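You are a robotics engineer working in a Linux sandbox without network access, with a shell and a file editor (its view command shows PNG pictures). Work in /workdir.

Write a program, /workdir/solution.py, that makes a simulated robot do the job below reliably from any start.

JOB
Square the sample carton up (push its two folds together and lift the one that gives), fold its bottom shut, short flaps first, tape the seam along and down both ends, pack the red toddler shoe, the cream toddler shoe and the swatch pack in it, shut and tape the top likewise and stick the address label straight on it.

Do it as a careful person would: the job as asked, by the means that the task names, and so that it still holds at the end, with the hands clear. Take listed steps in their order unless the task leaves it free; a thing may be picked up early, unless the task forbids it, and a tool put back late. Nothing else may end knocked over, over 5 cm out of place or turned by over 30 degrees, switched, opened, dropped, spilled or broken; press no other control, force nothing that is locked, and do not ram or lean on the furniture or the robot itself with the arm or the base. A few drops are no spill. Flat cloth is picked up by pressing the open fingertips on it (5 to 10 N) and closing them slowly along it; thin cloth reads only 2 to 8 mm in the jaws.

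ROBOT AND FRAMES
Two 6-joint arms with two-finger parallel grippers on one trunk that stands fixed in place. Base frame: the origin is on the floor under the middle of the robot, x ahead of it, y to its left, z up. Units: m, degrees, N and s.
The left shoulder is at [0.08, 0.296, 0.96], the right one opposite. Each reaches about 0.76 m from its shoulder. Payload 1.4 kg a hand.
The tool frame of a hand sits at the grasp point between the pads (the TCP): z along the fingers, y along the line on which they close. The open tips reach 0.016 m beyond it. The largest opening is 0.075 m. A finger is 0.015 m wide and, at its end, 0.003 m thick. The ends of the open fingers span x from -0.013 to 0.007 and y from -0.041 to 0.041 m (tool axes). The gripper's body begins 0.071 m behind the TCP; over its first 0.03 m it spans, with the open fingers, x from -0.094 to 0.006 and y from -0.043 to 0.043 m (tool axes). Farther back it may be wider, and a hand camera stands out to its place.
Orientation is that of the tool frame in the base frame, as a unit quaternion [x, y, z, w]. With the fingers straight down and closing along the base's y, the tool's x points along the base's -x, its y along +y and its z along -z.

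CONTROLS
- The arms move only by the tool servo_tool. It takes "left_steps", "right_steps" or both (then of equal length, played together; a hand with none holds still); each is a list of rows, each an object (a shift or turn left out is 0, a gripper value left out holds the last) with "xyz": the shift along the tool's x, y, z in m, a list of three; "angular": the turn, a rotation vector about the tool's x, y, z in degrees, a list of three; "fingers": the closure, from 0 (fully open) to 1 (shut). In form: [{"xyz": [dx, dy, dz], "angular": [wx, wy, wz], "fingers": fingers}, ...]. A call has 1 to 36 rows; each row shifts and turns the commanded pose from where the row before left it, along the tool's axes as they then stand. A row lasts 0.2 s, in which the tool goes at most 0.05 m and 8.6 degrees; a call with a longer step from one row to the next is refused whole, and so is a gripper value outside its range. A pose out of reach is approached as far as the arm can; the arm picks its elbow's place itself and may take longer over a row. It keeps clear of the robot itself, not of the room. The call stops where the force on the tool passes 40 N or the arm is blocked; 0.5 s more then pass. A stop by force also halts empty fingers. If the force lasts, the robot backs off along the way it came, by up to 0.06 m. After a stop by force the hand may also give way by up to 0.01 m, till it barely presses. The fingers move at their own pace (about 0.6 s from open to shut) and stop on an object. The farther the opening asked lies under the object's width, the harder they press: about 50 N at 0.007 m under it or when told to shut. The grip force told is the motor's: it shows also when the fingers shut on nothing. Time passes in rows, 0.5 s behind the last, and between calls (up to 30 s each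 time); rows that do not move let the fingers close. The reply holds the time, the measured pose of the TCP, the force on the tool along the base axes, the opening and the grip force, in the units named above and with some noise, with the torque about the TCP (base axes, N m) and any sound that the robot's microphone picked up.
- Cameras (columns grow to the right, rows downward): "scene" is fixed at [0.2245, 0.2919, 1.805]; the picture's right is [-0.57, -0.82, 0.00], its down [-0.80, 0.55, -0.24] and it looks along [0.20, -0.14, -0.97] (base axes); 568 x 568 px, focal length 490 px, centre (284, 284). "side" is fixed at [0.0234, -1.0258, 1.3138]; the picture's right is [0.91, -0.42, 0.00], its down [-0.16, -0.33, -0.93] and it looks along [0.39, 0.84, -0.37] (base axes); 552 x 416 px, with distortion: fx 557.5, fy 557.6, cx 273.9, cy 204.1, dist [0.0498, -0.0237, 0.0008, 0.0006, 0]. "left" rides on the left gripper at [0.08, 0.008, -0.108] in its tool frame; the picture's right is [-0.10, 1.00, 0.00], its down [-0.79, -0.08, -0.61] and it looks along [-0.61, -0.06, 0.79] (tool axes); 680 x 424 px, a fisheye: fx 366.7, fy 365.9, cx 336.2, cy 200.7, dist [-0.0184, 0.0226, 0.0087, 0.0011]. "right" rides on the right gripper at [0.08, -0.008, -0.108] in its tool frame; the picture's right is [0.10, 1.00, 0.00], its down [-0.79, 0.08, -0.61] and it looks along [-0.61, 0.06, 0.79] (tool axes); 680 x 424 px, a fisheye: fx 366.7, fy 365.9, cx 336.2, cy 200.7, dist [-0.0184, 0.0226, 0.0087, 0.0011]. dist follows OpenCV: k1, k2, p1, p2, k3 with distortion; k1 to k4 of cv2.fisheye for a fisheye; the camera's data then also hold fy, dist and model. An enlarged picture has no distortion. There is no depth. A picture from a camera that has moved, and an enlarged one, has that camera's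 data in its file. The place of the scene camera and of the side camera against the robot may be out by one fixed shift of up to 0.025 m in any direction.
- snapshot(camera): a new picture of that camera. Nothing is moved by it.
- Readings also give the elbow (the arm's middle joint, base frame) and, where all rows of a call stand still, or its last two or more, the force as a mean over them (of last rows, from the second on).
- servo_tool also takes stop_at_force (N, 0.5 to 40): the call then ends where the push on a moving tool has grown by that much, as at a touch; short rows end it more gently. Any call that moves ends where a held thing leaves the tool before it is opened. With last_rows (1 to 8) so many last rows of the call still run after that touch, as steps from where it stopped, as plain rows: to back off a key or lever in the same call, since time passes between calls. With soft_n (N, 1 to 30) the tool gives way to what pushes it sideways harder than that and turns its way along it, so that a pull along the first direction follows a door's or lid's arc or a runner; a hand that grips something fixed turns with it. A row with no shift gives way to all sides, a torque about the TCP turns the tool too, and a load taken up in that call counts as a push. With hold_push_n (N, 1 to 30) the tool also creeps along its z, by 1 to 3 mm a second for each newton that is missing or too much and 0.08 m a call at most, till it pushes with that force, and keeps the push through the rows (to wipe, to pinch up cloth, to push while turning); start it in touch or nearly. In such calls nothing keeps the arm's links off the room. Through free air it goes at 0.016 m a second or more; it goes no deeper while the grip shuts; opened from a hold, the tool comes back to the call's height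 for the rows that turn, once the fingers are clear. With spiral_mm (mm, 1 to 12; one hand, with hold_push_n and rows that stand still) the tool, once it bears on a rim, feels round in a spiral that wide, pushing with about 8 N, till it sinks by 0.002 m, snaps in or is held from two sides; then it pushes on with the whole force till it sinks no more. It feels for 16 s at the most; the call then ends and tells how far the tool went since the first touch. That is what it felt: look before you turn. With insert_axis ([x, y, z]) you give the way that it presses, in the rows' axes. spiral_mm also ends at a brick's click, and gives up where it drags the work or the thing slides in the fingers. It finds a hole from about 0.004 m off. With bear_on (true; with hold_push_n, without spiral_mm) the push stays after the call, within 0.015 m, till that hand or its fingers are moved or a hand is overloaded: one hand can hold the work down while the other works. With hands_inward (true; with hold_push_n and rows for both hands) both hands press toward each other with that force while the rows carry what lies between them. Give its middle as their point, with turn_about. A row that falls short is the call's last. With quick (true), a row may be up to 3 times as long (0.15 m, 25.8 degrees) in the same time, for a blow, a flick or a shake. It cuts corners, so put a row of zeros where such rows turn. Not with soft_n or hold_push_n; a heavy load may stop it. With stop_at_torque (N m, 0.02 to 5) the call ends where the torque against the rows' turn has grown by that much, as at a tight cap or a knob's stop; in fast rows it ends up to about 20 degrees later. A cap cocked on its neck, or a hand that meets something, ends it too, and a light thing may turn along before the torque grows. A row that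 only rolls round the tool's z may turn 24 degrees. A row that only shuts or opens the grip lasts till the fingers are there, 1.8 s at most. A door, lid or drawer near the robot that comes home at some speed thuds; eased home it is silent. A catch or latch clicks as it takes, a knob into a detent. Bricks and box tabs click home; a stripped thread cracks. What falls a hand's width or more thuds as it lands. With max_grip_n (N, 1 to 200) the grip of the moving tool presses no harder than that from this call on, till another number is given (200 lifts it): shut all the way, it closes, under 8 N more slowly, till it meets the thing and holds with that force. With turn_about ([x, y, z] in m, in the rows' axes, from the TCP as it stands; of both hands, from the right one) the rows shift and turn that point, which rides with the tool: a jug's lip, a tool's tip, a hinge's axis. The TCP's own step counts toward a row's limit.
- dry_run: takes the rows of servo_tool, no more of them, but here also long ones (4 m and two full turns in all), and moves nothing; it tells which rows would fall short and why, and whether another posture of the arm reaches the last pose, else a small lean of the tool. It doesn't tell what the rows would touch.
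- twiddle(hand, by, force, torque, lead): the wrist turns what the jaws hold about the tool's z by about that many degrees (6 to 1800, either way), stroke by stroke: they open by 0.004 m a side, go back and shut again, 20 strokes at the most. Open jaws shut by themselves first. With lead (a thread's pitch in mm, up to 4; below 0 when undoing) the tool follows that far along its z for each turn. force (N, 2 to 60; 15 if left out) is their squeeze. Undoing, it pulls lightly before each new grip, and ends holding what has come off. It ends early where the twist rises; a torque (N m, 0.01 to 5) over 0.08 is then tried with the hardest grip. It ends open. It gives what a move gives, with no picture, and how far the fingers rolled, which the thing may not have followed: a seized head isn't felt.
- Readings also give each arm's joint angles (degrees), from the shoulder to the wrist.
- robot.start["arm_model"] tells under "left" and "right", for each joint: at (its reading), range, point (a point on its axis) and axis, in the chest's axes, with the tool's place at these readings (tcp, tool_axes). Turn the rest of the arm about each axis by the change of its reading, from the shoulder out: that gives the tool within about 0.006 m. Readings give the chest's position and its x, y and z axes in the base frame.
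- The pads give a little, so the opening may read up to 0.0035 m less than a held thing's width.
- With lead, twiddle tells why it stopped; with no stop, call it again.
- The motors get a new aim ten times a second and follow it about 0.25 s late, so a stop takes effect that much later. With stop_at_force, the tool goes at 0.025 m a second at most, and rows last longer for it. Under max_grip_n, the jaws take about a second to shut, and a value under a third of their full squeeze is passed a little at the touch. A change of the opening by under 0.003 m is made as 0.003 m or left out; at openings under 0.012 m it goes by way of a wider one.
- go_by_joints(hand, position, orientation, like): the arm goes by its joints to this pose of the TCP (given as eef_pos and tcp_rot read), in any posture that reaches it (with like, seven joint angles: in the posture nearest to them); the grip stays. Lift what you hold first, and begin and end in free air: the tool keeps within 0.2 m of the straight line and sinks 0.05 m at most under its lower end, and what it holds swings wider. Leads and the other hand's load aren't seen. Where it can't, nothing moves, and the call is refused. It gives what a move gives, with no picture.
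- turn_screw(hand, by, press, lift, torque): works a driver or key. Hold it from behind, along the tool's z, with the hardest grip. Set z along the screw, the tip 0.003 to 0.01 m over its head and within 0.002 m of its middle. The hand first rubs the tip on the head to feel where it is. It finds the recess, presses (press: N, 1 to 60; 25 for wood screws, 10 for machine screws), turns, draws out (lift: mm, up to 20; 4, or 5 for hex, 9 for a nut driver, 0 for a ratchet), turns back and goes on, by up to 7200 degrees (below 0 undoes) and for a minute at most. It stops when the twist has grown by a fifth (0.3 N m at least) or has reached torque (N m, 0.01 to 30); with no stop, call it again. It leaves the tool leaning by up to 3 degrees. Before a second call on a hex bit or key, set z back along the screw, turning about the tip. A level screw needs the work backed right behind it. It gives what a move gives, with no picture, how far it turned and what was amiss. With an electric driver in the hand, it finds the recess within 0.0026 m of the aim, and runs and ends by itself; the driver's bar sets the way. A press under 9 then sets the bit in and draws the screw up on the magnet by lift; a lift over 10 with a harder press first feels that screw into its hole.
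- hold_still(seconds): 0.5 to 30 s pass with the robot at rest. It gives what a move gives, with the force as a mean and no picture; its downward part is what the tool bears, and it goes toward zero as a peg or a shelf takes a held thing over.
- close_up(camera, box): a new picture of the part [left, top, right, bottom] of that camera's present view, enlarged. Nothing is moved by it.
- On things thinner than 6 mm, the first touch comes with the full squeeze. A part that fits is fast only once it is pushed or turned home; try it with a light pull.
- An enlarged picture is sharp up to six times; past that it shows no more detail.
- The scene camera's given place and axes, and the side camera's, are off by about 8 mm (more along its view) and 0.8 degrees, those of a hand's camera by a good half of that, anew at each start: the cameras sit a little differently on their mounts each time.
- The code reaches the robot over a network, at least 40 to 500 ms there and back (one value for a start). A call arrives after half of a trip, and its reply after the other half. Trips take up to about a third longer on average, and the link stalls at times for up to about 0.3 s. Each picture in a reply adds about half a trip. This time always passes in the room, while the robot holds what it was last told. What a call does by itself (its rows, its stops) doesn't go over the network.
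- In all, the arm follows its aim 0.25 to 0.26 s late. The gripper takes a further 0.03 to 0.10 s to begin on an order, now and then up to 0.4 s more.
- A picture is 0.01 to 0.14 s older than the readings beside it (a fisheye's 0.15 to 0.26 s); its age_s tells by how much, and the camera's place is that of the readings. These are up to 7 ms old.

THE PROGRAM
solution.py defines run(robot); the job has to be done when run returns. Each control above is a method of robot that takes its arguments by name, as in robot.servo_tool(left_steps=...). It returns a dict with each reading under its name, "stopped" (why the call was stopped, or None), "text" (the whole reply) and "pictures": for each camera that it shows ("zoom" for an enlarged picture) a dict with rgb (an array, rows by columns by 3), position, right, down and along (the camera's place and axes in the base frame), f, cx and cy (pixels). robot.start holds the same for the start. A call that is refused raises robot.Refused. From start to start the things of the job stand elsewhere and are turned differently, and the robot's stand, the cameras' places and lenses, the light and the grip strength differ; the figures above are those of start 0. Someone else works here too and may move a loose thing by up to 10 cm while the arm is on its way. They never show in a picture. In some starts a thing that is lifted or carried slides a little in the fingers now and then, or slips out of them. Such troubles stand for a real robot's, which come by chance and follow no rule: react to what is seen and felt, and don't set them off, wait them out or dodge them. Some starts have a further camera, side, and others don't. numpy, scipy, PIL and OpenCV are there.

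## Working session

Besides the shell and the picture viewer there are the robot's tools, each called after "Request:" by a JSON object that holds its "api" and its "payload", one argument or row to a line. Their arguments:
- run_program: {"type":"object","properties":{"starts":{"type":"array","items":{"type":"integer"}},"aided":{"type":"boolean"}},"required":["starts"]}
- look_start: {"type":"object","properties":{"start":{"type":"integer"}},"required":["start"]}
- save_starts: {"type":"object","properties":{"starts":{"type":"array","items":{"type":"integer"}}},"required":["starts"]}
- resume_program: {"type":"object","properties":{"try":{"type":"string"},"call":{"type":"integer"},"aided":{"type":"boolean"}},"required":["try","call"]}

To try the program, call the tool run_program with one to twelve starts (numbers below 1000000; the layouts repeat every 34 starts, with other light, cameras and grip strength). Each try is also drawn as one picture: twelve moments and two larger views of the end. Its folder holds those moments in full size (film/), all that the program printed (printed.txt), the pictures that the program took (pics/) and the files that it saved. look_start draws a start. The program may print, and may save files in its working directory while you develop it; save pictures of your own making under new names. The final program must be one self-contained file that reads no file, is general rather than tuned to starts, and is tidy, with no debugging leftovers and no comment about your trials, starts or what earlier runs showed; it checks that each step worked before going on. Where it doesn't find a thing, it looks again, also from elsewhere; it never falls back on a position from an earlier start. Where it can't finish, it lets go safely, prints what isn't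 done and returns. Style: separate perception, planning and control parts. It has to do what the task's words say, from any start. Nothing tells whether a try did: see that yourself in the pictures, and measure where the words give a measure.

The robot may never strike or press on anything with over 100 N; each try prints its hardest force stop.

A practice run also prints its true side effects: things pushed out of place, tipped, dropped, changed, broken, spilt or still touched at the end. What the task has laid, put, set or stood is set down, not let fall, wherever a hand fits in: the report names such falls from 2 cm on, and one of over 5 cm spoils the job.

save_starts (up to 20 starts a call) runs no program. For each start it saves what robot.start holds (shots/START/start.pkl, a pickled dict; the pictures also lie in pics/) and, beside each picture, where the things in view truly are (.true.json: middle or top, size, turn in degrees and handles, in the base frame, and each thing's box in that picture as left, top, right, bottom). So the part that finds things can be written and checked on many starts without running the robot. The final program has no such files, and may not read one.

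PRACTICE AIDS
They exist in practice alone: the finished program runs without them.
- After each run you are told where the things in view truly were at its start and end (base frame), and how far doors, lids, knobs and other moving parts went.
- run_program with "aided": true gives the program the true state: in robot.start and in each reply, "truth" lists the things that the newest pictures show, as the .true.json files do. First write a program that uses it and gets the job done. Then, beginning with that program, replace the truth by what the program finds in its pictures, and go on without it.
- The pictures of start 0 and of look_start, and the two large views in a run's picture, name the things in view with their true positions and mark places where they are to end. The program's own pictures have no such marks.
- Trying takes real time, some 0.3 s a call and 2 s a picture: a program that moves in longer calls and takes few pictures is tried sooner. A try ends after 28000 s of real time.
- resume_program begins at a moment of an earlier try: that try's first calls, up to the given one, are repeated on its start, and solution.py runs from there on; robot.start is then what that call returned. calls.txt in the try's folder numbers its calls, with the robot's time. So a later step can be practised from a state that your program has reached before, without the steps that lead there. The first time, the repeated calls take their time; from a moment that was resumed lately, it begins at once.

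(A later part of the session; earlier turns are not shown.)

```bash
cd /workdir && sed -n 288,630p src/c_planning.py
```

```text
        return Stroke(phases, result=state(1))

    return tune(build, carton.flattened(), bench, share=(0.3, 1, 1, 3), line=(-130, -90, -50), apart=(0.07, 0.11, 0.115),
                nearer=(-0.02, 0, 0.02), pitch=(-10, 10, 35), lean=(0, 15, 35))


def plan_square(carton, bench, movable=False):
    """The left tip stops the fold that stays down; the right one lifts the other and takes the tube past square."""
    face = np.array([0, 0.008, -0.016])

    def build(flat, pitch, lean, across, slide):
        along = flat.along

        def aim(hand, x, z, lean, push=ZERO, at=TIPS):
            axes = turn(flat.across, -SIDE[hand] * lean) @ hand_axes(flat, hand, pitch)
            return Aim(flat.spot(x - flat.HALF, across, TABLE + z), axes, push=push, at=at)

        def pair(*rows):
            return {'left': [left for left, _ in rows], 'right': [right for _, right in rows]}

        def beside(z, push=ZERO):
            return aim('left', -0.011, z, 0, push), aim('right', 0.425, z, 0, push)

        def squeeze(force, z, up):
            return aim('left', 0.005, 0, lean, along * force - UP * 2), aim('right', 0.418, z, 0, UP * up - along * force)

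        def rise(angle, force, inward=0, outward=lean, at=TIPS):
            c, s = cos_sin(angle)
            push = (along + UP * WIDTH * s / (LENGTH + WIDTH * c)) * force
            shift, climb = (slide * min(angle - 55, 35) / 35, 0.015) if at is face and angle >= 55 else (0, 0)
            x, z = (0.242, 0.007) if at is face else (0.246, -0.004)
            return (aim('left', 0.005 + shift + climb * c / s, climb, outward, push),
                    aim('right', x + shift + WIDTH * c, z + WIDTH * s, -inward, -push, at))

        def over(angle, inward, press, pull=1.1):
            c, s = cos_sin(angle + 2)
            push = (UP * c - along * s) * pull - (along * c + UP * s) * press
            return aim('right', 0.242 + slide + WIDTH * c, 0.007 + WIDTH * s, -inward, push, face)

        back = over(110, 15, 0, 0)
        away = aim('left', slide - 0.17, 0.16, 20)
        phases = {
            'come': pair(beside(0.13), beside(0.07), beside(0.045), beside(0.015)),
            'touch': pair(beside(0, -UP * 2)),
            'close': pair(squeeze(6, 0, -2)),
            'lift': pair(squeeze(10, 0, 0), squeeze(10, 0.02, 2)),
            'press': pair(squeeze(18, 0.02, 1), squeeze(25, 0.022, 2)),
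            'raise': pair(rise(14, 22), rise(20, 17), rise(30, 12)),
            'open': pair(rise(42, 7), rise(55, 3), rise(70, 2), rise(80, 1.5), *[rise(angle, 0) for angle in (60, 40, 25, 15)]),
            'regrip': {'left': [aim('left', -0.001, 0, lean)],
                       'right': [rise(15, 0)[1].shifted(along * 0.015), rise(20, 0, at=face)[1].shifted(along * 0.016)]},
            'erect': pair(*[rise(*row, at=face) for row in ((22, 3), (35, 2.5), (48, 2), (55, 1.5, 5), (65, 1.5, 12),
                                                            (78, 1.5, 22, 28), (90, 1.5, 32, 35), (97, 1.5, 35, 38))]),
            'bear': {'right': [over(95, 35, 3)]},
            'yield': {'left': [aim('left', slide - 0.025, 0.04, 38), away]},
            'overbend': {'right': [over(110, 35, 2), over(125, 30, 1.5), over(140, 20, 1), over(150, 15, 0.5)]},
            'ease': {'right': [over(140, 15, 0), over(125, 15, 0), over(110, 15, 0)]},
            'go': {'right': [back.shifted(UP * 0.07 + along * 0.03)]}}
        landing = np.array([(*path[2].point, 0.012) for path in phases['come'].values()])[:, None]
        rising = np.array([(*flat.spot(flat.HALF - 0.01, out, TABLE + 0.07), 0.008) for out in np.linspace(-1, 1, 12) * flat.DEPTH])
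        far_edge = np.array([(*flat.spot(x, flat.DEPTH, TABLE + 0.077), 0.008) for x in np.linspace(0, flat.HALF - 0.01, 12)])
        feeder = bench.things['label']
        return Stroke(phases, bench.things['gun'].boxes(), bare=0, snug=0.014,
                      gaps=[*gap_to_boxes(landing, bench.boxes()), gap_to_boxes(rising, feeder.sheet()), gap_to_boxes(far_edge, feeder.boxes())],
                      result=Carton(flat.spot(LENGTH / 2 + slide - flat.HALF, 0, TABLE), flat.heading, lying=True))

    return tune(build, carton.flattened(), bench, movable, ['gun'], pitch=(0, 10, 32, 2), lean=(21, 24, 27, 2),
                across=(-0.025, 0, 0.025), slide=(0.09, 0.12, 0.13))


# --- Moving the squared carton ---

def plan_stand(carton, bench, goal):
    """The tube is too limp to be squeezed, so one hand stands it up by its upper long flap; it comes down close to the goal."""
    def build(carton, hand, first, last, lean, along, room, pull, goal_x, goal_y, goal_turn):
        after = Carton(goal.centre, goal.heading, shear=-7.0).moved(goal_x, goal_y, goal_turn)
        height, length = 2 * (carton.middle[2] - TABLE) - BOARD / 2, HEIGHT + 2 * FLAP

        def footing(angle):
            """The far lower edge, on which the tube rolls."""
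            start, end = carton.spot(0, length / 2, TABLE), after.spot(0.01, -WIDTH / 2 - BOARD, TABLE)
            share = np.interp(angle, (9, 40, 90 - last), (0, pull, 1))
            return Placed(start + (end - start) * share, carton.heading + (after.heading - carton.heading) * share)

        def aim(angle, up=0.0, opening=0.0, back=0.0):
            c, s = cos_sin(angle)
            edge, reach = footing(angle), length - 0.015
            axes = hand_axes(edge, hand, np.clip(90 - angle, last, first), lean, 90)
            return Aim(edge.spot(-SIDE[hand] * along, height * s - reach * c, TABLE + height * c + reach * s + up) - axes[:, 2] * back, axes, opening, at=ZERO)

        phases = {'come': [aim(0, up, 0.06, 0.02 + (0.015 + room) / cos_sin(lean)[0]) for up in (0.04, 0)],
                  'grasp': [aim(0, 0, 0.06)],
                  'hook': [aim(4, 0.004, 0.035), aim(9, 0, 0.02)],
                  'swing': [aim(angle, 0.012 * (angle > 95 - first)) for angle in np.linspace(18, 90 - last, 8)] + [aim(90 - last, -0.003)],
                  'set': [aim(90 - last, 0, 0.03), aim(90, 0, 0.03)],
                  'go': [aim(90, 0.025, 0.04, 0.065)]}
        far_corners = np.array([(*footing(angle).spot(end * LENGTH / 2, height * cos_sin(angle)[1], TABLE + 0.14), 0)
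                                for end in (-1, 1) for angle in (9, 25, 40)])
        body = gap_to_boxes(balls_at(hand, phases['grasp'])[:, len(FINGER_BALLS):], carton.boxes())
        return Stroke({name: {hand: path} for name, path in phases.items()}, result=after,
                      gaps=[*bench.room_for(after), gap_to_boxes(far_corners, bench.boxes()) + 0.03, *body - 0.008, room - 0.02])

    return cheapest(tune(partial(build, hand=hand), carton, bench, first=(62, 78, 85, 2), last=(0, 0, 22, 2), lean=(-10, 25, 46, 0.5),
                         along=(0, 0.01, 0.05), room=(0.015, 0.04, 0.04), pull=(0.2, 0.45, 0.9, 0.5), goal_x=(-0.08, 0, 0.08, 2),
                         goal_y=(-0.08, 0, 0.08, 2), goal_turn=(-30, 0, 30, 2)) for hand in SIDE)


def plan_tip(carton, bench, goal, movable=False):
    """Both hands squeeze the end walls and turn the carton's near side up; it comes down close to the goal."""
    def build(carton, first, short, left_lean, right_lean, goal_x, goal_y, goal_turn):
        after = replace(carton.tipped(), centre=goal.centre, heading=goal.heading).moved(goal_x, goal_y, goal_turn)
        start, end = carton.balance_point, after.balance_point
        low, high = start[2] - TABLE, end[2] - TABLE

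        def aim(hand, angle, lift, gap, force, ease=0):
            c, s = cos_sin(angle)
            share = min(1, angle / (90 - short))
            frame = Placed(ZERO, carton.heading + (after.heading - carton.heading) * share)
            rest = cos_sin(max(angle, 90 - short))
            pin = start + (end + after.across * (low * rest[1] - high * rest[0] - low) - start) * share
            inward = frame.along * SIDE[hand]
            axes = hand_axes(frame, hand, first - (90 - short) * share + ease, of_hand(hand, left_lean, right_lean))
            return Aim(at_height(pin, TABLE + low * c + high * s + lift) - inward * (LENGTH / 2 + 0.005 + gap), axes, push=inward * force)

        phases = {'come': both(aim, (0, 0.08, 0.045, 0, -15), (0, 0, 0.02, 0)),
                  'squeeze': both(aim, (0, 0, 0, 0), (0, 0, 0, 11)),
                  'work': both(aim, *[(angle, 0.025, 0, 11) for angle in np.linspace(0, 90 - short, 7)],
                               *[(90 - short * part, -0.004, 0, 11) for part in (1, 0.5, 0)]),
                  'ease': both(aim, (90, 0, 0, 0), (90, 0, 0.025, 0)),
                  'go': both(aim, (90, 0.04, 0.05, 0, 15))}
        return Stroke(phases, gaps=bench.room_for(after), result=after)

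    return tune(build, carton, bench, movable, first=(45, 67, 85), short=(0, 2, 22, 1.5), left_lean=(15, 42, 52), right_lean=(15, 42, 52),
                goal_x=(-0.08, 0, 0.08, 2), goal_y=(-0.08, 0, 0.08, 2), goal_turn=(-30, 0, 30, 2))


def plan_shift(carton, bench, goal):
    """Both hands squeeze two opposite walls and take the carton toward the goal, as far round as they can."""
    def build(carton, quarters, most, share, depth, **angles):
        half = (WIDTH if quarters % 2 else LENGTH) / 2 + 0.006
        height = carton.middle[2] if carton.lying else carton.rim - depth
        lift = 0.012 if carton.lower == OPEN else 0.003

        def state(part):
            return carton.moved(*(goal.centre - carton.centre)[:2] * part, most * part * share)

        def aim(hand, part, up, gap, force):
            frame = Placed(state(part).centre, state(part).heading + 90 * quarters)
            lean = angles[hand + '_lean'] * (1 - part) + angles[hand + '_last_lean'] * part
            return Aim(frame.spot(-SIDE[hand] * (half + gap), 0, height + up), hand_axes(frame, hand, angles[hand + '_pitch'], lean),
                       push=frame.along * SIDE[hand] * force)

        phases = {'come': both(aim, (0, 0.04, 0.035, 0), (0, 0, 0.02, 0)),
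                  'squeeze': both(aim, (0, 0, 0, 0), (0, 0, 0, 7)),
                  'work': both(aim, *[(part, lift, 0, 7) for part in np.linspace(0, 1, 9)], (1, -0.002, 0, 7)),
                  'ease': both(aim, (1, 0, 0, 0), (1, 0, 0.02, 0)),
                  'go': both(aim, (1, 0.04, 0.035, 0))}
        return Stroke(phases, result=state(1))

    least = 12 if carton.upper == SHUT else 24
    angles = {f'{hand}_{name}': span for hand in SIDE for name, span in (
        ('pitch', (-35, 10, 55, 0.5)), ('lean', (least, 30, 55, 0.5)), ('last_lean', (least, 30, 55, 0.5)))}
    whole, strokes = goal.heading - carton.heading, []
    for quarters in range(0, 4, 2 if carton.lying else 1):
        line = wrap(carton.heading + 90 * quarters + 75) - 75
        if abs(line + 75) < (90 if carton.lying else 62):
            most = np.clip(line + whole, min(line, -135), max(line, -20)) - line
            stroke = tune(partial(build, quarters=quarters, most=most), carton, bench,
                          share=(0, 1, 1, 3), depth=(0.014, 0.028, 0.028, 0.7), **angles)
            strokes.append(replace(stroke, cost=stroke.cost + abs(goal.heading - stroke.result.heading) / 15))
    return cheapest(strokes)


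def turning_spot(liked, bench):
    """The nearest spot at which the carton can turn without sweeping into anything."""
    boxes, radius = bench.boxes(), math.hypot(LENGTH, WIDTH) / 2 + CLEARANCE

    def lacks(shift):
        spot = at_height(liked[:2] + shift, TABLE + 0.02)
        return [5 * max(radius - box.distance(spot), 0) for box in boxes] + list(shift)

    return liked + (*least_squares(lacks, np.zeros(2), bounds=(-0.05, 0.05), x_scale=0.01).x, 0)


# --- Flaps ---

OUTER_CORNER = np.array([0.005, 0, 0.016])
LONG_FLAP_FORCES = ((0, 0), (3, 3), (8, 5.5), (15, 8), (30, 8.5), (45, 8), (60, 7), (75, 6.5), (90, 7))
LONG_FLAP_POSTURES = {'left_pitch': (10, 30, 40), 'right_pitch': (0, 12, 30), 'left_lean': (30, 42, 50), 'right_lean': (25, 42, 50)}


def plan_bend(carton, bench):
    """The outer fingers' pads, which do not skid, bend the short flaps in between the long ones; that squares and stiffens the tube."""
    def build(carton, left_pitch, right_pitch, across):
        def aim(hand, angle, force, gap=BOARD, up=0.0):
            point, folding = carton.on_flap(-SIDE[hand] * carton.along, angle, 0.058, gap)
            axes = hand_axes(carton, hand, of_hand(hand, left_pitch, right_pitch), 6 + angle / 4)
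            return Aim(point + carton.across * (across + SIDE[hand] * 0.0012 * carton.shear) + UP * up, axes, 0.04, folding * force,
                       np.array([-0.003, SIDE[hand] * 0.02, 0.016]))

        phases = {'come': both(aim, (0, 0, 0.022, 0.06), (0, 0, 0.018)),
                  'work': both(aim, *[(angle, min(angle / 8, 4)) for angle in range(0, 91, 15)]),
                  'ease': both(aim, (75, 1), (55, 0)),
                  'go': both(aim, (50, 0, BOARD, 0.065))}
        return Stroke(phases, replace(carton, upper=(170, 0, 0)).boxes(), 0, 0.004, result=replace(carton, upper=(48, 0, 0), shear=0.0))

    return tune(build, carton, bench, left_pitch=(0, 8, 30), right_pitch=(0, 8, 30), across=(-0.035, -0.015, 0.01))


def plan_short_flaps(carton, bench, bend, backing=None, movable=False):
    """Each hand folds the short flap at its end by `bend` degrees, unless it is `backing` its wall against the other hand.
    Two fingertips at each end keep the tube square meanwhile."""
    def build(carton, left_pitch, right_pitch, lean, across, radius):
        def aim(hand, angle, force, gap=0.004, out=0):
            if hand == backing:
                angle, force, out = 0, 0.7 * force * max(cos_sin(angle)[0], 0), -0.015 - radius
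            point, folding = carton.on_flap(-SIDE[hand] * carton.along, angle, radius + out, gap)
            leaning = np.interp(angle, (0, 90, 135, 160), (42, lean, 15, 8))
            axes = hand_axes(carton, hand, of_hand(hand, left_pitch, right_pitch), leaning, 90)
            return Aim(point + carton.across * across, axes, 0.055, folding * force, OUTER_CORNER)

        rest = 0.6 * bend
        phases = {'come': both(aim, (0, 0, 0.055, 0.005), (0, 0, 0.025)),
                  'work': both(aim, *[(angle, min(angle / 15, 3 + angle / 100)) for angle in np.linspace(0, bend, 9)]),
                  'ease': both(aim, (0.85 * bend, 3), (0.7 * bend, 1), (0.55 * bend, 0)),
                  'go': both(aim, (0.55 * bend, 0, 0.04, -0.015), (25, 0, 0.05, 0.025))}
        return Stroke(phases, replace(carton, upper=(170, 0, 0)).boxes(), result=replace(carton, upper=(rest, 0, 0)))

    return tune(build, carton, bench, movable, left_pitch=(0, 2, 30), right_pitch=(0, 2, 30), lean=(22, 26, 36),
                across=(-0.02, 0, 0.025), radius=(0.054, 0.06, 0.063))


def long_flap_aim(carton, hand, pitch, lean, along, angle, force, gap=0.006, radius=0.065):
    """The left hand works the near long flap and the right hand the far one."""
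    point, folding = carton.on_flap(-SIDE[hand] * carton.across, angle, radius, gap)
    axes = hand_axes(carton, hand, pitch - angle / 12, lean, 90)
    rest = carton.upper[of_hand(hand, 1, 2)]
    force = np.clip(0.17 * (angle - rest), 0, force) if rest else force
    return Aim(point - SIDE[hand] * carton.along * along, axes, push=folding * force)


def plan_long_flaps(carton, bench, movable=False):
    """Both long flaps are folded at once, over short flaps that stay down."""
    def build(carton, left_pitch, right_pitch, left_lean, right_lean, along):
        def aim(hand, *key):
            return long_flap_aim(carton, hand, *of_hand(hand, (left_pitch, left_lean), (right_pitch, right_lean)), along, *key)

        phases = {'come': both(aim, (0, 0, 0.03, 0.1), (0, 0, 0.029, 0.062)),
                  'work': both(aim, *LONG_FLAP_FORCES),
                  'ease': both(aim, (75, 2), (50, 0), (30, 0)),
                  'go': both(aim, (20, 0, 0.01, 0.085))}
        gaps = gap_to_boxes(balls_at('right', phases['come']['right']), carton.boxes()) - 0.002
        return Stroke(phases, gaps=gaps, result=replace(carton, upper=SPRUNG))

    return tune(build, carton, bench, movable, along=(0, 0, 0.012, 2), **{**LONG_FLAP_POSTURES, 'right_pitch': (0, 12, 28, 2)})


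def second_flap_stroke(carton, left_pitch, right_pitch, left_lean, right_lean):
    """One hand bears on the long flap that is further down, which keeps the carton still while the other hand folds the second."""
    _, near, far = carton.upper
    (bearer, folder), first = ('left', 'right') if near > far else ('right', 'left'), max(near, far)

    def aim(hand, *key):
        posture = of_hand(hand, (left_pitch, left_lean), (right_pitch, right_lean))
        return long_flap_aim(carton, hand, *posture, 0.035 if hand == bearer else -0.005, *key)

    def bear(angle, force, against=ZERO):
        return replace(aim(bearer, angle, 0, 0.006, 0.06), push=-UP * force - 0.6 * at_height(against, 0))

    folding = [aim(folder, *key) for key in LONG_FLAP_FORCES]
    phases = {'come over': {bearer: [bear(first - 8, 0).shifted(UP * up) for up in (0.05, 0.02)]},
              'press': {bearer: [bear(first, 0), bear(60, 8), bear(75, 11), bear(90, 18)]},
              'come round': {folder: [aim(folder, 0, 0, 0.03, 0.1), aim(folder, 0, 0, 0.025, 0.062)]},
              'fold': {folder: folding, bearer: [bear(90, 18, aim.push) for aim in folding]},
              'ease': both(aim, (90, 6), (75, 2), (50, 0), (30, 0)),
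              'go': both(aim, (20, 0, 0.01, 0.085))}
    sweep = [box for angle in (30, 50, 70) for box in replace(carton, upper=(90, *of_hand(folder, (angle, 90), (90, angle)))).boxes()
             if box.centre[2] > carton.top]
    return Stroke(phases, gaps=gap_to_boxes(balls_at(bearer, phases['press'][bearer][-1:]), sweep), result=replace(carton, upper=SPRUNG))


def plan_second_flap(carton, bench, movable=False):
    return tune(second_flap_stroke, carton, bench, movable, **LONG_FLAP_POSTURES)


def astride_aim(carton, hand, lean, along, angle, press=0.0, hold=0.0, gap=0.0, back=0.0):
    """The lower fingertip stays on one spot of the short flap and the upper pad on the far flap's edge, for neither slides."""
    depth = 0.0565
    tip = carton.spot(0, WIDTH / 2 - 0.0355, carton.rim - 0.003)
    edge, folding = carton.on_flap(carton.across, angle, FLAP, 0)
    span = math.sqrt(np.sum((edge - tip) ** 2) - depth ** 2)
    pitch = heading_of(((edge - tip)[2], (tip - edge) @ carton.across)) + heading_of((depth, span))
    axes, down = hand_axes(carton, hand, pitch, lean, 90), turn(carton.along, pitch) @ -UP
    opening = min(span - 0.002 + gap, FULL_OPENING)
    upper = LEFTWARD * np.sign(axes[2, 1]) * opening / 2
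    push = -UP * np.interp(angle, (30, 60), (6, 4.5)) - carton.across * np.interp(angle, (0, 10, 18, 32), (0, 1.6, 1.6, 0.3))
    return Aim(edge - folding * gap - SIDE[hand] * carton.along * along - axes[:, 2] * back, axes, opening, push * press,
               OUTER_CORNER + upper - axes.T @ down * depth, -hold, OUTER_CORNER - upper)


def plan_straddle(carton, bench, movable=False):
    """For short flaps that spring up: the lower fingertips hold them down while the closing jaws fold the far flap over them.
    Then the right hand takes that flap over, and the left one folds the near flap."""
    def build(carton, last, lean, along, **postures):
        def astride(hand, *key):
            return astride_aim(carton, hand, lean, along, *key)

        def away(hand):
            out = astride(hand, last, 0, 0, 0.008, 0.075)
            return [astride(hand, last, 0, 0, 0.008, 0.004), out, out.shifted(UP * 0.05)]

        second = second_flap_stroke(replace(carton, upper=(90, 0, last)), **postures)
        press = second.phases.pop('press')['right']
        phases = {'come': both(astride, (0, 0, 0, 0.04, 0.095), (0, 0, 0, 0.033, 0.055)),
                  'hold': both(astride, (0, 0, 0, 0.01, 0.03), (0, 0, 4, 0.003)),
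                  'work': both(astride, *[(angle, min(angle / 10, 1), 4) for angle in np.linspace(0, last, 12)]),
                  'leave': {'left': [astride('left', last, 1.9, 4)], 'right': away('right')},
                  'come over': second.phases.pop('come over'),
                  'take over': {'right': press[:2]},
                  'yield': {'left': away('left')},
                  'press': {'right': press[2:]},
                  **second.phases}
        bodies = np.array([balls_at(hand, path[-1:])[0, len(FINGER_BALLS):] for hand, path in phases['work'].items()])
        return replace(second, phases=phases, gaps=[*gap_to_boxes(bodies, carton.boxes()) + 0.008, *second.gaps])

    return tune(build, carton, bench, movable, last=(54, 58, 59, 2), lean=(36, 44, 54), along=(0.072, 0.08, 0.088), **LONG_FLAP_POSTURES)


# --- Taping ---

@dataclass(frozen=True)
class Hold:
    """Where the middle and the axes of a held thing lie in the tool's frame."""
    middle: np.ndarray
    axes: np.ndarray

    @staticmethod
    def at(point, tilt, lean=0, roll=0):
        """The hold of a tool that grips this point of the thing from above, its fingers tilted toward the thing's x and leant about it."""
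        tool = turn(AHEAD, lean) @ turn(LEFTWARD, -tilt) @ yaw(roll) @ np.diag([-1.0, 1, -1])
        return Hold(-tool.T @ point, tool.T)

    @property
```

```bash
cd /workdir && sed -n 1,430p src/e_job.py
```

```text
# ======================================================================================================
# JOB
# ======================================================================================================

FINDERS = {'gun': find_gun, 'label': find_label_on_feeder, 'red shoe': find_red_shoe, 'cream shoe': find_cream_shoe,
           'swatch pack': find_swatch}
SIGHTS = ((25, 30, 0), (0, 12, 0), (-5, 5, 45), (25, 10, 90), (5, 30, 90))
TRIES = 8
FLAP_BEGUN, FLAP_DOWN = 28, 40
ROLLER_SWAYS, GRASP_SWAYS = (0, 0.007, -0.007, 0.012, -0.012), (0, 0, 0.009, -0.009, 0.017, -0.017)


class GivenUp(Trouble):
    """A step has failed in all of its tries."""


def retried(step):
    """A step that is begun anew after a mishap."""
    def tries(job, *arguments):
        for mishaps in itertools.count():
            job.mishaps = mishaps
            try:
                return step(job, *arguments)
            except GivenUp:
                raise
            except Trouble as trouble:
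                if mishaps == TRIES - 1:
                    raise GivenUp(trouble) from trouble
                print(f'Trying again: {trouble}.')
            job.let_go()
            if job.carton:
                job.see_carton(job.carton, *job.hoped)

    return tries


def feasible(stroke, limit=2):
    if stroke.strain > limit:
        raise Trouble('the arms have no room for it')
    return stroke


def carry(phases, names, old, new):
    """Makes phases follow work that has gone from one place to another."""
    for name in names:
        phases[name] = {hand: [aim.carried(old, new) for aim in path] for hand, path in phases[name].items()}


class Missed(Trouble):
    """The fingers have shut on something of the wrong width."""


class Stubbed(Trouble):
    """A finger has come down on the thing that it was to pass."""


@dataclass
class Held:
    """A thing in a hand, with the phases that take it from its place and balls round it."""
    name: str
    hand: str
    phases: dict
    balls: np.ndarray


@dataclass
class Trim:
    """What a way is shifted by after it has gone amiss: to either side in turn, farther on, and higher up."""
    offsets: tuple
    sways: int = 0
    farther: float = 0.0
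    higher: float = 0.0

    @property
    def aside(self):
        return self.offsets[self.sways % len(self.offsets)]


class Job:
    def __init__(self, robot):
        self.arms, self.eyes = Arms(robot), Eyes(robot)
        self.bench = Bench((0, 1), {})
        self.carton = self.station = self.held = self.gun_home = None
        self.hoped, self.mishaps = [], 0
        self.flaps_free = self.strip_laid = self.gun_taken = False
        self.roller_trim, self.grasp_trim, self.label_bite = Trim(ROLLER_SWAYS), Trim(GRASP_SWAYS), 0.011

    def steps(self):
        return [('find the things', self.survey),
                ('square the carton up', self.square),
                ('stand it bottom up', self.stand_up),
                ('fold the short bottom flaps', partial(self.fold_short_flaps, 152)),
                ('fold the long bottom flaps', self.fold_long_flaps),
                ('tape the bottom', self.tape),
                ('lay the carton down', partial(self.tip, True)),
                ('stand it on its bottom', partial(self.tip, False)),
                ('pack the swatch pack', partial(self.pack, 'swatch pack', (0.081, 0))),
                ('turn the free end to the right', self.turn_round),
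                ('pack the red shoe', partial(self.pack, 'red shoe', (0.041, 0.034))),
                ('pack the cream shoe', partial(self.pack, 'cream shoe', (0.041, -0.031))),
                ('fold the short top flaps', partial(self.fold_short_flaps, 110)),
                ('fold the long top flaps', self.fold_long_flaps),
                ('tape the top', self.tape),
                ('stick the label on', self.stick_label),
                ('press the label down', self.press_label)]

    # --- Getting about ---

    def load(self, hand):
        return self.held.balls if self.held and self.held.hand == hand else NO_BALLS

    def balls(self, *hands):
        arms = self.arms
        return np.vstack([arm_balls(hand, arms.true_joints(hand), arms.opening(hand), self.load(hand)) for hand in hands or SIDE])

    def travel(self, goals):
        """Takes hands to their goals round all that stands in the way: together if they can, else one by one."""
        arms = self.arms
        carried = [self.held.name] if self.held and self.held.name != 'label' else []
        boxes = self.bench.boxes(*carried) + (self.carton.boxes() if self.carton else [UNSEEN_THINGS])

        def route(hand, other):
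            goal = goals[hand]
            return find_route(hand, arms.true_joints(hand), inverse(hand, goal.tcp, goal.axes)[0].clip(JOINT_LOW, JOINT_HIGH),
                              max(goal.opening, arms.opening(hand)), self.load(hand), boxes, other)

        def swept(hand, way):
            return arm_balls(hand, way, FULL_OPENING, self.load(hand))

        def aims(hand, way):
            """The fingers stay as they are until they are well away."""
            early = replace(goals[hand], opening=arms.aim[hand].opening)
            return [aim_of(hand, joints, early if index < len(way) / 2 else goals[hand]) for index, joints in enumerate(way)] + [goals[hand]]

        def follow(ways):
            every = 3 if max(np.abs(np.diff(way, axis=0)).max() for way in ways.values()) < 2.5 else 1
            arms.move({hand: aims(hand, way[every:-1:every]) for hand, way in ways.items()}, step=0.025 if self.held else 0.04, swing=8)

        if len(goals) == 2:
            ways = {hand: route(hand, NO_BALLS)[0] for hand in goals}
            first, second = (swept(*item) for item in ways.items())
            gaps = gap_between(first, second)
            out_of_step = np.r_[gap_between(first[3:], second[:-3]), gap_between(first[:-3], second[3:])]
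            if min(*gaps, *out_of_step) > min(0.03, gaps[0] - 0.003, gaps[-1] - 0.003):
                return follow(ways)
        for hand in sorted(goals, key=lambda hand: -SIDE[hand] * (goals[hand].tcp - arms.pose(hand)[0])[1]):
            follow({hand: route(hand, self.balls(of_hand(hand, 'right', 'left')))[0]})

    def stand_aside(self, *hands, swing=55):
        self.travel({hand: aside(hand, swing) for hand in hands or SIDE})

    def come(self, paths):
        self.travel({hand: path[0] for hand, path in paths.items()})
        if any(path[1:] for path in paths.values()):
            self.arms.move({hand: path[1:] or path for hand, path in paths.items()}, step=0.018)
        self.arms.settle(*paths)
        if any(np.linalg.norm(self.arms.lag(hand)) > 0.025 for hand in paths):
            raise Blocked('a hand does not get to its place')

    def ready(self, plan):
        """The stroke of a plan; the carton is first shifted if the arms have too little room for it where it stands."""
        stroke = plan(self.carton, self.bench)
        for _ in range(2):
            better = stroke if stroke.sound else best_place(plan, self.carton, self.bench)
            if better.strain > stroke.strain - 0.15:
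                break
            self.shift(better.place)
            stroke = plan(self.carton, self.bench)
        return feasible(stroke)

    def draw_back(self):
        """Both hands stop pushing and leave the work the way their fingers came."""
        def way_out(hand):
            aim, empty = self.arms.where(hand), not self.held or self.held.hand != hand
            if empty:
                aim = replace(aim, weight=0.0, opening=min(self.arms.opening(hand) + 0.008, FULL_OPENING))
            if isinstance(self.carton, Carton) and self.carton.upper == OPEN and self.carton.hollow().distance(aim.tcp) < -0.015:
                return [aim, aim.shifted(UP * (self.carton.rim + FLAP + 0.05 - aim.tcp[2]))]
            way = [aim.shifted(UP * up - aim.axes[:, 2] * back * empty) for up, back in ((0.004, 0.05), (0.04, 0.06))]
            return [aim] + [clear for clear in way if inverse(hand, clear.tcp, clear.axes)[1] > 0]

        with suppress(Blocked):
            self.arms.work({hand: way_out(hand) for hand in SIDE})

    def let_go(self):
        """Frees the hands after a mishap; what they still hold goes back to its place."""
        for _ in range(3):
            if self.held and not self.holds(self.held.name, self.held.hand):
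                self.held = None
            self.draw_back()
            with suppress(Blocked):
                if self.held:
                    self.put_back()
                return self.stand_aside()
        raise Trouble('the hands do not get free')

    # --- Looking ---

    def look(self, centre, radius):
        return self.eyes.zoom(centre, radius, self.balls())

    def hand_view(self, hand):
        return self.eyes.hand_view(hand, self.arms.pose(hand), self.arms.read_pose(hand))

    def see_carton(self, *states):
        """Finds the carton in one of these states, the first being the one expected."""
        self.carton = states[0]
        for swing, radius, least in ((None, 0.25, 0.86), (45, 0.28, 0.8), (85, 0.42, 0.62)):
            if swing:
                self.stand_aside(swing=swing)
            look = self.look(at_height(self.carton.centre, TABLE + 0.08), radius + 0.04 * isinstance(self.carton, FlatCarton))
            found = find_carton(look, *states, least=least)
            if found:
                fallen = isinstance(found, Carton) and found.lying and found.shear < -82
                self.carton, self.hoped = found.flattened() if fallen else found, []
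                return
        raise Trouble('the carton is not as it should be')

    def long_flap_angles(self):
        for swing in (None, 60, 95):
            if swing:
                self.stand_aside(swing=swing)
            look = self.look(self.carton.middle, 0.25)
            angles = [flap_angle(look, self.carton, way * self.carton.across) for way in (-1, 1)]
            if None not in angles:
                return angles
        raise Trouble('the flaps are not to be seen')

    def search(self, known):
        """Looks for a thing: where it was, then all over the table with the arms out of the way, then from the hands."""
        if known:
            yield self.look(known.centre, 0.2)
        for swing in (95, 60):
            self.stand_aside(swing=swing)
            if known:
                yield self.look(known.centre, 0.25)
            yield from (self.look(np.array([x, y, TABLE]), 0.3) for y in (0.42, 0.15, -0.12, -0.4) for x in (0.44, 0.68))
        spots = [np.array([x, y, TABLE]) for y in (0.42, 0.17, -0.4) for x in (0.33, 0.46, 0.6)]
        for spot in [known.centre] + spots if known else spots:
            stroke = plan_peek(spot, self.bench, self.carton.boxes())
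            if stroke.strain < 1:
                (hand,) = stroke.phases['come']
                self.come(stroke.phases['come'])
                yield self.eyes.from_above(self.hand_view(hand))

    def see_thing(self, name, looks=()):
        for look in itertools.chain(looks, self.search(self.bench.things.get(name))):
            found = FINDERS[name](look)
            if found:
                self.bench.things[name] = found
                return found
        raise Trouble(f'the {name} is nowhere to be seen')

    @retried
    def calibrate(self):
        arms, eyes = self.arms, self.eyes
        for swing in (70, 100):
            self.stand_aside(swing=swing)
            flat = find_flat_carton(eyes.overview(self.balls())) or find_flat_carton(self.look(np.array([0.45, -0.1, TABLE]), 0.4))
            if flat:
                break
        else:
            raise Trouble('the carton is nowhere to be seen')
        hand_looks = {hand: [] for hand in SIDE}
        for angles in SIGHTS:
            stroke = plan_sight(flat, self.bench, *angles)
            with suppress(Blocked):
                if stroke.strain < 1.5:
                    self.come(stroke.phases['come'])
                    for hand in SIDE:
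                        hand_looks[hand].append((eyes.as_read(hand), arms.joints(hand)))
        if len(hand_looks['left']) < 3:
            raise Trouble('the hands do not get a sight of the carton')
        self.stand_aside(swing=95)
        scene_look = self.look(flat.centre, 0.29)
        still = find_carton(scene_look, flat)
        if not still or np.linalg.norm(still.centre - flat.centre) > 0.012:
            raise Trouble('the carton has moved')
        calibration = Calibration(still, scene_look, hand_looks)
        if calibration.solve() < 0.55:
            raise Trouble('the cameras disagree about the carton')
        arms.correct(calibration.arm_error)
        eyes.scene_error, eyes.mount_error = calibration.scene_error, calibration.mount_error
        self.carton = calibration.flat

    def survey(self):
        self.calibrate()
        self.bench.edge = find_table_edge(self.eyes.overview(self.balls()))
        looks = [self.look(np.array([0.46, y, TABLE]), 0.28) for y in (0.32, -0.38)]
        for name in FINDERS:
            self.see_thing(name, looks)
        self.gun_home = self.bench.things['gun']

    # --- Taking things ---

    def holds(self, name, hand):
        least, most = self.bench.things[name].GRIPPED
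        return least < self.arms.opening(hand) < most

    def grasp(self, name, phases, widest=FULL_OPENING):
        arms, (hand,) = self.arms, phases['grasp']
        self.come(phases['reach'])
        arms.move(phases['grasp'], step=0.01)
        if np.linalg.norm(arms.lag(hand)) > 0.014:
            raise Stubbed(f'the fingers do not get round the {name}')
        arms.settle(hand)
        self.pinch(name, phases, widest)

    def pinch(self, name, phases, widest=FULL_OPENING):
        arms, (hand,) = self.arms, phases['grasp']
        arms.grip(hand, 0, self.bench.things[name].SQUEEZE)
        arms.wait(0.5)
        if not self.holds(name, hand) or arms.opening(hand) > widest:
            self.release(phases)
            raise Missed(f'the fingers missed the {name}')

    def lift(self, held, paths, step=0.012):
        self.held = held
        self.arms.work(paths, step)
        if not self.holds(held.name, held.hand):
            raise Trouble(f'the {held.name} slipped out')

    def open_hand(self, hand, opening):
        self.arms.relieve(hand)
        self.arms.grip(hand, opening)
        self.held = None

    def release(self, phases):
        """Opens the fingers and takes the hand back the way that it came for a thing."""
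        (hand,) = phases['grasp']
        way = (phases['reach'][hand] + phases['grasp'][hand])[::-1]
        self.open_hand(hand, way[0].opening)
        self.arms.move({hand: way[1:]}, step=0.02)

    def put_back(self):
        hand, phases = self.held.hand, self.held.phases
        self.come({hand: phases['lift'][hand][::-1]})
        self.arms.work({hand: [replace(phases['grasp'][hand][-1], opening=0)]}, 0.006)
        self.release(phases)

    # --- Moving the carton ---

    def handle(self, stroke):
        """Plays a stroke that needs no feeling, and looks at what came of it."""
        come, *work, go = stroke.phases.values()
        self.come(come)
        self.hoped = [stroke.result]
        for paths in work:
            self.arms.work(paths)
        self.arms.move(go, step=0.02)
        self.see_carton(stroke.result, self.carton)

    def drag(self, stroke):
        """Slides the flat carton; the hands lead by as much as its friction holds them back."""
        def led(hand, aim):
            """No hand is sent much lower than it has got, for the carton may lie on something."""
            return aim.shifted(lead[hand] + UP * max(arms.point(hand)[2] - 0.015 - aim.point[2], 0))

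        arms, lead, flat = self.arms, {hand: ZERO for hand in SIDE}, stroke.result
        self.come(stroke.phases['come'])
        self.hoped = [flat] if isinstance(self.carton, FlatCarton) else [flat.opened(40), flat.opened(20), flat]
        for aims in zip(*stroke.phases['pull'].values()):
            arms.work({hand: [led(hand, aim)] for hand, aim in zip(SIDE, aims)}, 0.007)
            for hand, aim in zip(SIDE, aims):
                lead[hand] = at_height(lead[hand] + 0.7 * (aim.point - arms.point(hand)), 0).clip(-0.045, 0.045)
        rise = stroke.phases['go']['left'][0].point - stroke.phases['pull']['left'][-1].point
        arms.work({hand: [arms.where(hand), arms.where(hand).shifted(rise)] for hand in SIDE})
        self.carton = self.hoped[0]
        self.stand_aside()
        self.see_carton(*self.hoped)

    @retried
    def shift(self, goal):
        """Brings the carton as close to the goal as the hands can."""
        def distance(carton):
            carton = carton.flattened() if flat else carton
            return math.hypot((goal.heading - carton.heading) / 7, np.linalg.norm((goal.centre - carton.centre)[:2]) / 0.016)

        flat = isinstance(goal, FlatCarton)
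        for _ in range(7):
            if distance(self.carton) < 1:
                return
            stroke = (plan_drag if flat else plan_shift)(self.carton, self.bench, goal)
            if distance(stroke.result) > distance(self.carton) - 0.5:
                return
            (self.drag if flat else self.handle)(stroke)

    def turn_round(self):
        heading = self.carton.heading + 180
        for liked in (self.carton.centre, self.station.centre, self.station.centre - AHEAD * 0.04):
            self.shift(replace(self.carton, centre=turning_spot(liked, self.bench), heading=heading))
            if abs(self.carton.heading - heading) < 60:
                self.carton = self.carton.moved(0, 0, -180)
                return
        raise Trouble('the carton does not turn round')

    @retried
    def stand_up(self):
        arms = self.arms
        beside_gun = np.array([0.4, self.bench.things['gun'].centre[1] - 0.25, TABLE])
        self.station = plan_tape(Carton(beside_gun, -85, SHUT), self.bench, movable=True).place
        if isinstance(self.carton, FlatCarton) or self.carton.lying:
            self.square()
            stroke = feasible(plan_stand(self.carton, self.bench, self.station), 3)
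            phases, (hand,) = stroke.phases, stroke.phases['come']
            self.stand_aside(of_hand(hand, 'right', 'left'))
            self.hoped = [stroke.result, replace(self.carton, shear=-40)]
            self.come(phases['come'])
            if arms.lag(hand)[2] < -0.008:
                raise Trouble('a finger rests on the flap')
            arms.move(phases['grasp'], step=0.01)
            arms.settle(hand)
            arms.work(phases['hook'], 0.008)
            arms.grip(hand, 0, 25)
            if arms.opening(hand) < 0.0015:
                arms.move({hand: (phases['come'][hand] + phases['grasp'][hand])[::-1]})
                raise Trouble('the fingers missed the flap')
            arms.work(phases['swing'])
            arms.grip(hand, 0.03)
            arms.work(phases['set'], 0.006)
            arms.move(phases['go'], step=0.015)
            self.see_carton(*self.hoped, self.carton)
        if isinstance(self.carton, FlatCarton) or self.carton.lying:
            raise Trouble('the carton did not stand up')

    @retried
    def tip(self, lying):
        if self.carton.lying != lying:
            self.handle(self.ready(partial(plan_tip, goal=self.station)))
```

```bash
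cd /workdir && sed -n 430,823p src/e_job.py
```

```text
            self.handle(self.ready(partial(plan_tip, goal=self.station)))
        if self.carton.lying != lying:
            raise Trouble('the carton did not turn over')

    # --- Folding ---

    @retried
    def square(self):
        arms = self.arms
        if isinstance(self.carton, Carton) and abs(self.carton.shear) < 15:
            return
        stroke = self.ready(plan_square)
        phases, along = stroke.phases, self.carton.along
        felt = {hand: ZERO for hand in SIDE}
        self.hoped = [stroke.result] + [replace(stroke.result, shear=shear) for shear in (-45, -65)]

        def work(paths, step=0.012, effort=1):
            arms.work({hand: [aim.shifted(felt[hand], push=aim.push * effort) for aim in path] for hand, path in paths.items()}, step)

        def closing():
            """How much the hands still lack of their way toward each other."""
            return (arms.lag('left') - arms.lag('right')) @ along

        if isinstance(self.carton, FlatCarton):
            self.come(phases['come'])
            work(phases['touch'], 0.005)
            if any(arms.lag(hand)[2] < -0.015 for hand in SIDE):
                raise Trouble('a fingertip does not get down beside its fold')
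            work(phases['close'], 0.005)
            felt = {hand: -along * (arms.lag(hand) @ along) - UP * arms.lag(hand)[2].clip(-0.005, 0.005) for hand in SIDE}
            if abs((felt['left'] - felt['right']) @ along) > 0.022:
                raise Trouble('the fingertips missed the folds')
            work(phases['lift'], 0.005)
            lifted = closing()
            if lifted < -0.04:
                raise Trouble('the fingertips lost the folds')
            work(phases['press'])
            work(phases['raise'])
            for effort in (1, 1.4, 1.9):
                work({hand: path[-1:] for hand, path in phases['raise'].items()}, effort=effort)
                if -0.045 < closing() < lifted + 0.0055 - 0.009 * (effort - 1):
                    break
            else:
                work({hand: [replace(path[-1], push=path[-1].push * share) for share in (1, 0)] for hand, path in phases['close'].items()})
                raise Trouble('the fold did not give')
            work(phases['open'], effort=effort)
            work(phases['regrip'])
        else:
            self.come({hand: [path[-1].shifted(UP * up) for up in (0.1, 0.003)] for hand, path in phases['regrip'].items()})
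        for name in ('erect', 'bear', 'yield', 'overbend'):
            work(phases[name], 0.02 if name == 'yield' else 0.012)
        arms.wait(14)
        work(phases['ease'])
        arms.move(phases['go'])
        self.see_carton(*self.hoped, self.carton)
        if isinstance(self.carton, FlatCarton) or abs(self.carton.shear) > 15:
            raise Trouble('the carton is not square')

    def push_flaps(self, name, paths):
        (self.come if name.startswith('come') else self.arms.work)(paths)
        if any(np.linalg.norm(self.arms.lag(hand)) > (0.015 if name in ('come', 'hold') else 0.028) for hand in paths):
            raise Trouble('a flap does not go down')

    def hope_for_flaps(self, short, near, far):
        """After a mishap, either long flap may or may not have been folded."""
        outcomes = itertools.product(*({old, new} for old, new in zip(self.carton.upper[1:], (near, far))))
        self.hoped = [replace(self.carton, upper=(short, *long)) for long in outcomes]

    def fold(self, stroke):
        """Folds flaps and keeps them down for a while, so that they spring back less."""
        arms = self.arms
        *work, (_, ease), (_, go) = stroke.phases.items()
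        self.hope_for_flaps(*stroke.result.upper)
        for phase in work:
            self.push_flaps(*phase)
        arms.wait(14)
        arms.work(ease)
        arms.move(go, step=0.02)
        self.see_carton(stroke.result)

    @retried
    def fold_short_flaps(self, bend):
        """Both at once; after a mishap, one at a time."""
        backings = SIDE if self.mishaps else [None]
        if self.carton.upper == self.carton.lower == OPEN:
            self.handle(plan_bend(self.carton, self.bench))
        for backing in backings:
            self.fold(self.ready(partial(plan_short_flaps, bend=bend, backing=backing)))

    def straddle(self):
        """Folds one long flap after the other. The first draws the carton along, so it is looked at again in between."""
        stroke = self.ready(plan_straddle)
        phases = stroke.phases
        self.hope_for_flaps(*SPRUNG)
        for name in ('come', 'hold', 'work', 'leave'):
            self.push_flaps(name, phases.pop(name))
        drawn = replace(self.carton.moved(*-0.014 * self.carton.across[:2]), upper=(90, 0, 57))
        self.stand_aside('right', swing=30)
        self.carton = find_carton(self.look(drawn.middle, 0.25), drawn, least=0.8, most_hidden=0.45) or drawn
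        carry(phases, set(phases) - {'yield'}, stroke.place, self.carton)
        self.fold(Stroke(phases, result=replace(self.carton, upper=SPRUNG)))

    @retried
    def fold_long_flaps(self):
        """Till both stay so far down that a hand from above will shut them."""
        short, *long = self.carton.upper
        if self.mishaps or any(long):
            long = self.long_flap_angles()
            self.see_carton(replace(self.carton, upper=(short, *long)))
        if min(long) > FLAP_DOWN:
            return
        if max(long) > FLAP_BEGUN:
            self.fold(self.ready(plan_second_flap))
        elif short < 85 or self.mishaps:
            self.straddle()
        else:
            self.fold(self.ready(plan_long_flaps))
        if min(self.long_flap_angles()) <= FLAP_DOWN:
            raise Trouble('a long flap stands up again')

    # --- Taping ---

    def tape(self):
        """Two strips that overlap in the middle of the seam, each running down one end."""
        self.flaps_free = True
        self.tape_left_half()
        self.tidy_gun()
        self.turn_round()
        self.tape_left_half()
        self.tidy_gun()

    def tidy_gun(self):
        """Fetches a gun that has slipped on its way back. If that fails, the work can go on until the gun is needed again."""
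        try:
            if self.gun_taken:
                self.gun_at_hand()
        except GivenUp as trouble:
            print(f'The tape gun is not back in its place: {trouble}.')
            self.let_go()

    @retried
    def gun_at_hand(self):
        """Finds the gun. Where someone else has put it is its new home; one that has fallen is first brought back."""
        for _ in range(6):
            self.stand_aside('left', swing=95 if self.gun_taken else 55)
            gun = self.see_thing('gun')
            if not gun.cant and not self.gun_taken or gun.is_like(self.gun_home):
                break
            for name, known in self.bench.things.items():
                self.bench.things[name] = FINDERS[name](self.look(known.centre, 0.25)) or known
            stroke = self.ready(partial(plan_fetch_gun, home=self.gun_home))
            if stroke.result.is_like(gun):
                break
            self.fetch_gun(stroke)
        else:
            raise Trouble('the gun does not lie right')
        self.gun_taken = False
        if np.linalg.norm((gun.centre - self.gun_home.centre)[:2]) > 0.028:
            self.gun_home = gun

    def fetch_gun(self, stroke):
        """The fingers go down as far as they can, for the gun may have fallen on something."""
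        arms, phases = self.arms, stroke.phases
        self.come(phases['reach'])
        arms.work(phases['grasp'], 0.008)
        arms.relieve('left')
        self.gun_taken = True
        self.pinch('gun', phases)
        self.lift(Held('gun', 'left', phases, stroke.load), phases['lift'])
        self.travel({'left': phases['over']['left'][0]})
        arms.work(phases['lay'], 0.008)
        opened, *away = phases['go']['left']
        self.open_hand('left', opened.opening)
        self.bench.things['gun'] = stroke.result
        arms.work({'left': away})

    @retried
    def tape_left_half(self):
        trim = self.roller_trim
        if not self.strip_laid:
            if self.mishaps and self.flaps_free:
                self.fold_long_flaps()
            self.gun_at_hand()
            self.use_gun()
        laid, self.strip_laid = self.strip_laid, False
        end, *seam = taped(self.look(self.carton.middle, 0.2), self.carton, self.carton.top)[:6]
        if not end or not all(seam):
            trim.farther = min(trim.farther + 0.005 * (not end), 0.012)
            trim.sways += not all(seam) or trim.farther > 0.007
            raise Trouble('the tape does not cover the seam')
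        self.carton = replace(self.carton, upper=SHUT, shear=0.0)
        if not laid:
            raise Trouble('the tape does not run down the end')

    def use_gun(self):
        """The right hand holds the flaps shut while the left takes the gun, lays a strip and puts the gun back."""
        arms = self.arms
        stroke = self.ready(plan_tape)
        phases, (tilt, make_phases) = stroke.phases, stroke.result
        self.come(phases['come'])
        arms.work(phases['hold'], 0.006)
        if arms.lag('right')[2] < -0.014:
            raise Trouble('the flaps do not shut')
        self.hoped, self.carton = [self.carton], replace(self.carton, upper=SHUT, shear=0.0)
        self.grasp('gun', phases, widest=0.028)
        self.bench.things['gun'], self.gun_taken = self.gun_home, True
        self.lift(Held('gun', 'left', gun_phases(self.gun_home, tilt), stroke.load), phases['lift'])
        trim = self.roller_trim
        for _ in range(0 if self.strip_laid else 3):
            self.come(make_phases(tilt)['over'])
            middle, axes = Hold.at(Gun.GRIP, tilt).pose(*arms.pose('left'))
            droop, slide = find_held_gun(self.look(middle + axes @ Gun.ROLL, 0.11), middle, axes)
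            tilt += 0.8 * droop
            rips = self.lay_strip(make_phases(tilt), self.carton.across * trim.aside - slide)
            if rips is None:
                trim.higher -= 0.009
            elif rips < 2:
                trim.sways += 1
            elif rips == 2:
                trim.higher += 0.006
            else:
                self.strip_laid = True
                break
        self.put_back()
        self.gun_taken = False
        arms.work(phases['release'], 0.008)
        self.see_carton(self.carton, *self.hoped)

    def lay_strip(self, phases, offset):
        """Runs the roller along the seam and down the end.

        Tells how often tape was heard to unroll on the way down, or None if the roller met the end too high and ran back over it.
        """
        arms, trim, out, across = self.arms, self.roller_trim, -self.carton.along, self.carton.across
        lead, rise, heard = 0.0, 0.0, ''

        def roll(paths, shift=ZERO, most_lag=0.035):
            nonlocal lead, heard
            arms.work({**paths, 'left': [aim.shifted(offset + shift + across * lead + UP * rise) for aim in paths['left']]}, 0.006, 3)
            lead, heard = np.clip(0.4 * lead + 0.6 * arms.lag('left') @ across, -0.012, 0.012), heard + arms.heard
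            self.flaps_free &= 'rip' not in heard
            if np.linalg.norm(arms.lag('left')) > most_lag:
                trim.farther -= 0.007
                raise Trouble('the roller has left the carton')

        def rips():
            return heard[heard.find('rip'):].split('snap')[0].count('rip')

        arms.move({'left': [phases['over']['left'][-1].shifted(offset)]}, step=0.006)
        roll(phases['press'])
        roll(phases['seam'])
        roll(phases['end'], out * (trim.farther + np.clip(arms.lag('left') @ out, -0.015, 0.015)))
        rise = trim.higher - arms.lag('left')[2].clip(-0.012, 0.012)
        roll(phases['round'])
        heard = ''
        roll(phases['lean'], most_lag=math.inf)
        overrun, sunk = np.linalg.norm(arms.lag('left')) > 0.03, arms.lag('left')[2]
        if overrun:
            arms.work({'left': [arms.where('left')]})
            roll(phases['round'])
        else:
            if sunk > 0.001:
                roll({'left': phases['lean']['left'][-1:]}, UP * min(sunk + 0.003, 0.012))
            for aim in phases['leg']['left']:
                roll({'left': [aim]})
            if rips() == 2:
                roll({'left': phases['leg']['left'][-1:]}, -UP * 0.011)
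        roll(phases['ease'])
        arms.work(phases['cut'], 0.015)
        arms.move(phases['go'], step=0.02)
        return None if overrun else rips()

    # --- Packing and labelling ---

    @retried
    def pack(self, name, spot):
        arms, trim, is_shoe = self.arms, self.grasp_trim, 'shoe' in name
        self.stand_aside(swing=95)
        if self.carton.hollow().distance(self.see_thing(name).centre) < 0:
            del self.bench.things[name]
            return
        plan = partial(plan_pack, name=name, spot=spot, heelward=trim.farther * is_shoe, sway=trim.aside)
        for _ in range(2):
            if not plan(self.carton, self.bench).reaches('reach', 'grasp'):
                self.draw_near(name)
        stroke = self.ready(plan)
        phases = stroke.phases
        self.stand_aside('right', swing=95)

        def near_end():
            (middle, axes), (length, _, height) = stroke.result.pose(*arms.pose('left')), self.bench.things[name].SIZE
            return self.hand_view('left'), middle + axes @ (0.022 - length / 2, 0, -height / 2)

        try:
            self.grasp(name, phases)
        except (Missed, Stubbed) as mishap:
            trim.farther = min(trim.farther + 0.006 * isinstance(mishap, Missed), 0.012)
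            trim.sways += 1
            raise
        self.lift(Held(name, 'left', phases, stroke.load), phases['lift'])
        lifted = near_end() if is_shoe else None
        self.come(phases['over'])
        if lifted and is_background([lifted, near_end()]):
            raise Trouble(f'the {name} is held too near its end')
        for aim in phases['lower']['left']:
            arms.move({'left': [aim]}, step=0.012)
            if arms.lag('left')[2] < -0.015 and arms.point('left')[2] > TABLE + 0.065:
                raise Trouble(f'the {name} does not go in')
        arms.work(phases['set'], 0.004)
        if not self.holds(name, 'left'):
            raise Trouble(f'the {name} slipped out')
        arms.grip('left', phases['go']['left'][0].opening)
        self.held, self.grasp_trim = None, Trim(GRASP_SWAYS)
        del self.bench.things[name]
        arms.work(phases['go'], 0.015)
        self.see_carton(self.carton)

    def draw_near(self, name):
        phases = feasible(plan_draw_near(self.carton, self.bench, name)).phases
        self.come(phases['come'])
        self.arms.work(phases['work'], 0.008)
        self.stand_aside(swing=95)
        self.see_thing(name)

    def see_label(self):
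        label, self.carton = find_label_on_carton(self.look(self.carton.middle, 0.2), self.carton)
        return label

    @retried
    def stick_label(self):
        arms = self.arms
        self.stand_aside(swing=95)
        if self.mishaps and self.see_label():
            return
        self.see_thing('label')
        stroke = self.ready(partial(plan_label, bite=self.label_bite))
        phases = stroke.phases
        self.stand_aside('left')
        try:
            self.grasp('label', phases)
        except Missed:
            self.label_bite -= 0.006
            raise
        self.lift(Held('label', 'right', phases, np.array([[0, 0, 0.06, 0.05]])), phases['lift'], 0.006)
        self.come(phases['over'])
        self.held.balls = NO_BALLS
        if find_label_on_feeder(self.look(self.bench.things['label'].centre, 0.22)):
            self.held, self.label_bite = None, self.label_bite + 0.005
            raise Trouble('the fingers missed the label')
        self.lay_label_straight(phases, stroke.result)
        arms.work(phases['touch'], 0.006)
        carry(phases, ('near', 'pin', 'unpin'), stroke.place, self.carton)
        self.come(phases['near'])
        arms.work(phases['pin'], 0.006)
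        arms.grip('right', 0.011)
        self.held = None
        arms.work(phases['go'], 0.006)
        arms.work(phases['unpin'])

    def lay_label_straight(self, phases, lay):
        """The label twists in the fingers as it is peeled off, so it is laid loosely, looked at, and lifted again if it lies askew."""
        for last in [False] * 4 + [True]:
            self.arms.move(phases['lay'], step=0.008)
            seen, wanted = self.see_label(), lay(self.carton)
            if last or not seen or abs(seen.heading - wanted.heading) < 1.5 and abs((seen.centre - wanted.centre) @ wanted.across) < 0.006:
                return
            self.arms.move({'right': phases['lay']['right'][::-1]}, step=0.008)
            carry(phases, ('lay', 'touch', 'go'), seen, wanted)

    @retried
    def press_label(self):
        self.stand_aside()
        label = self.see_label()
        if label:
            spot = (label.centre - self.carton.centre)[:2] @ self.carton.axes[:2, :2]
            self.handle(self.ready(partial(plan_press_label, spot=spot)))
            self.stand_aside()
            label = self.see_label()
        if not label or abs(label.heading - self.carton.heading) > 8:
            raise GivenUp('the label does not sit straight on the carton')


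def run(robot):
    job = Job(robot)
    steps = job.steps()
    for done, (_, step) in enumerate(steps):
        try:
            step()
        except (Trouble, robot.Refused) as trouble:
            with suppress(Trouble, robot.Refused):
                job.let_go()
            print(f'Stopped: {trouble}. Not done: {", ".join(name for name, _ in steps[done:])}.')
            return
    print('The carton is packed, taped and labelled.')
```

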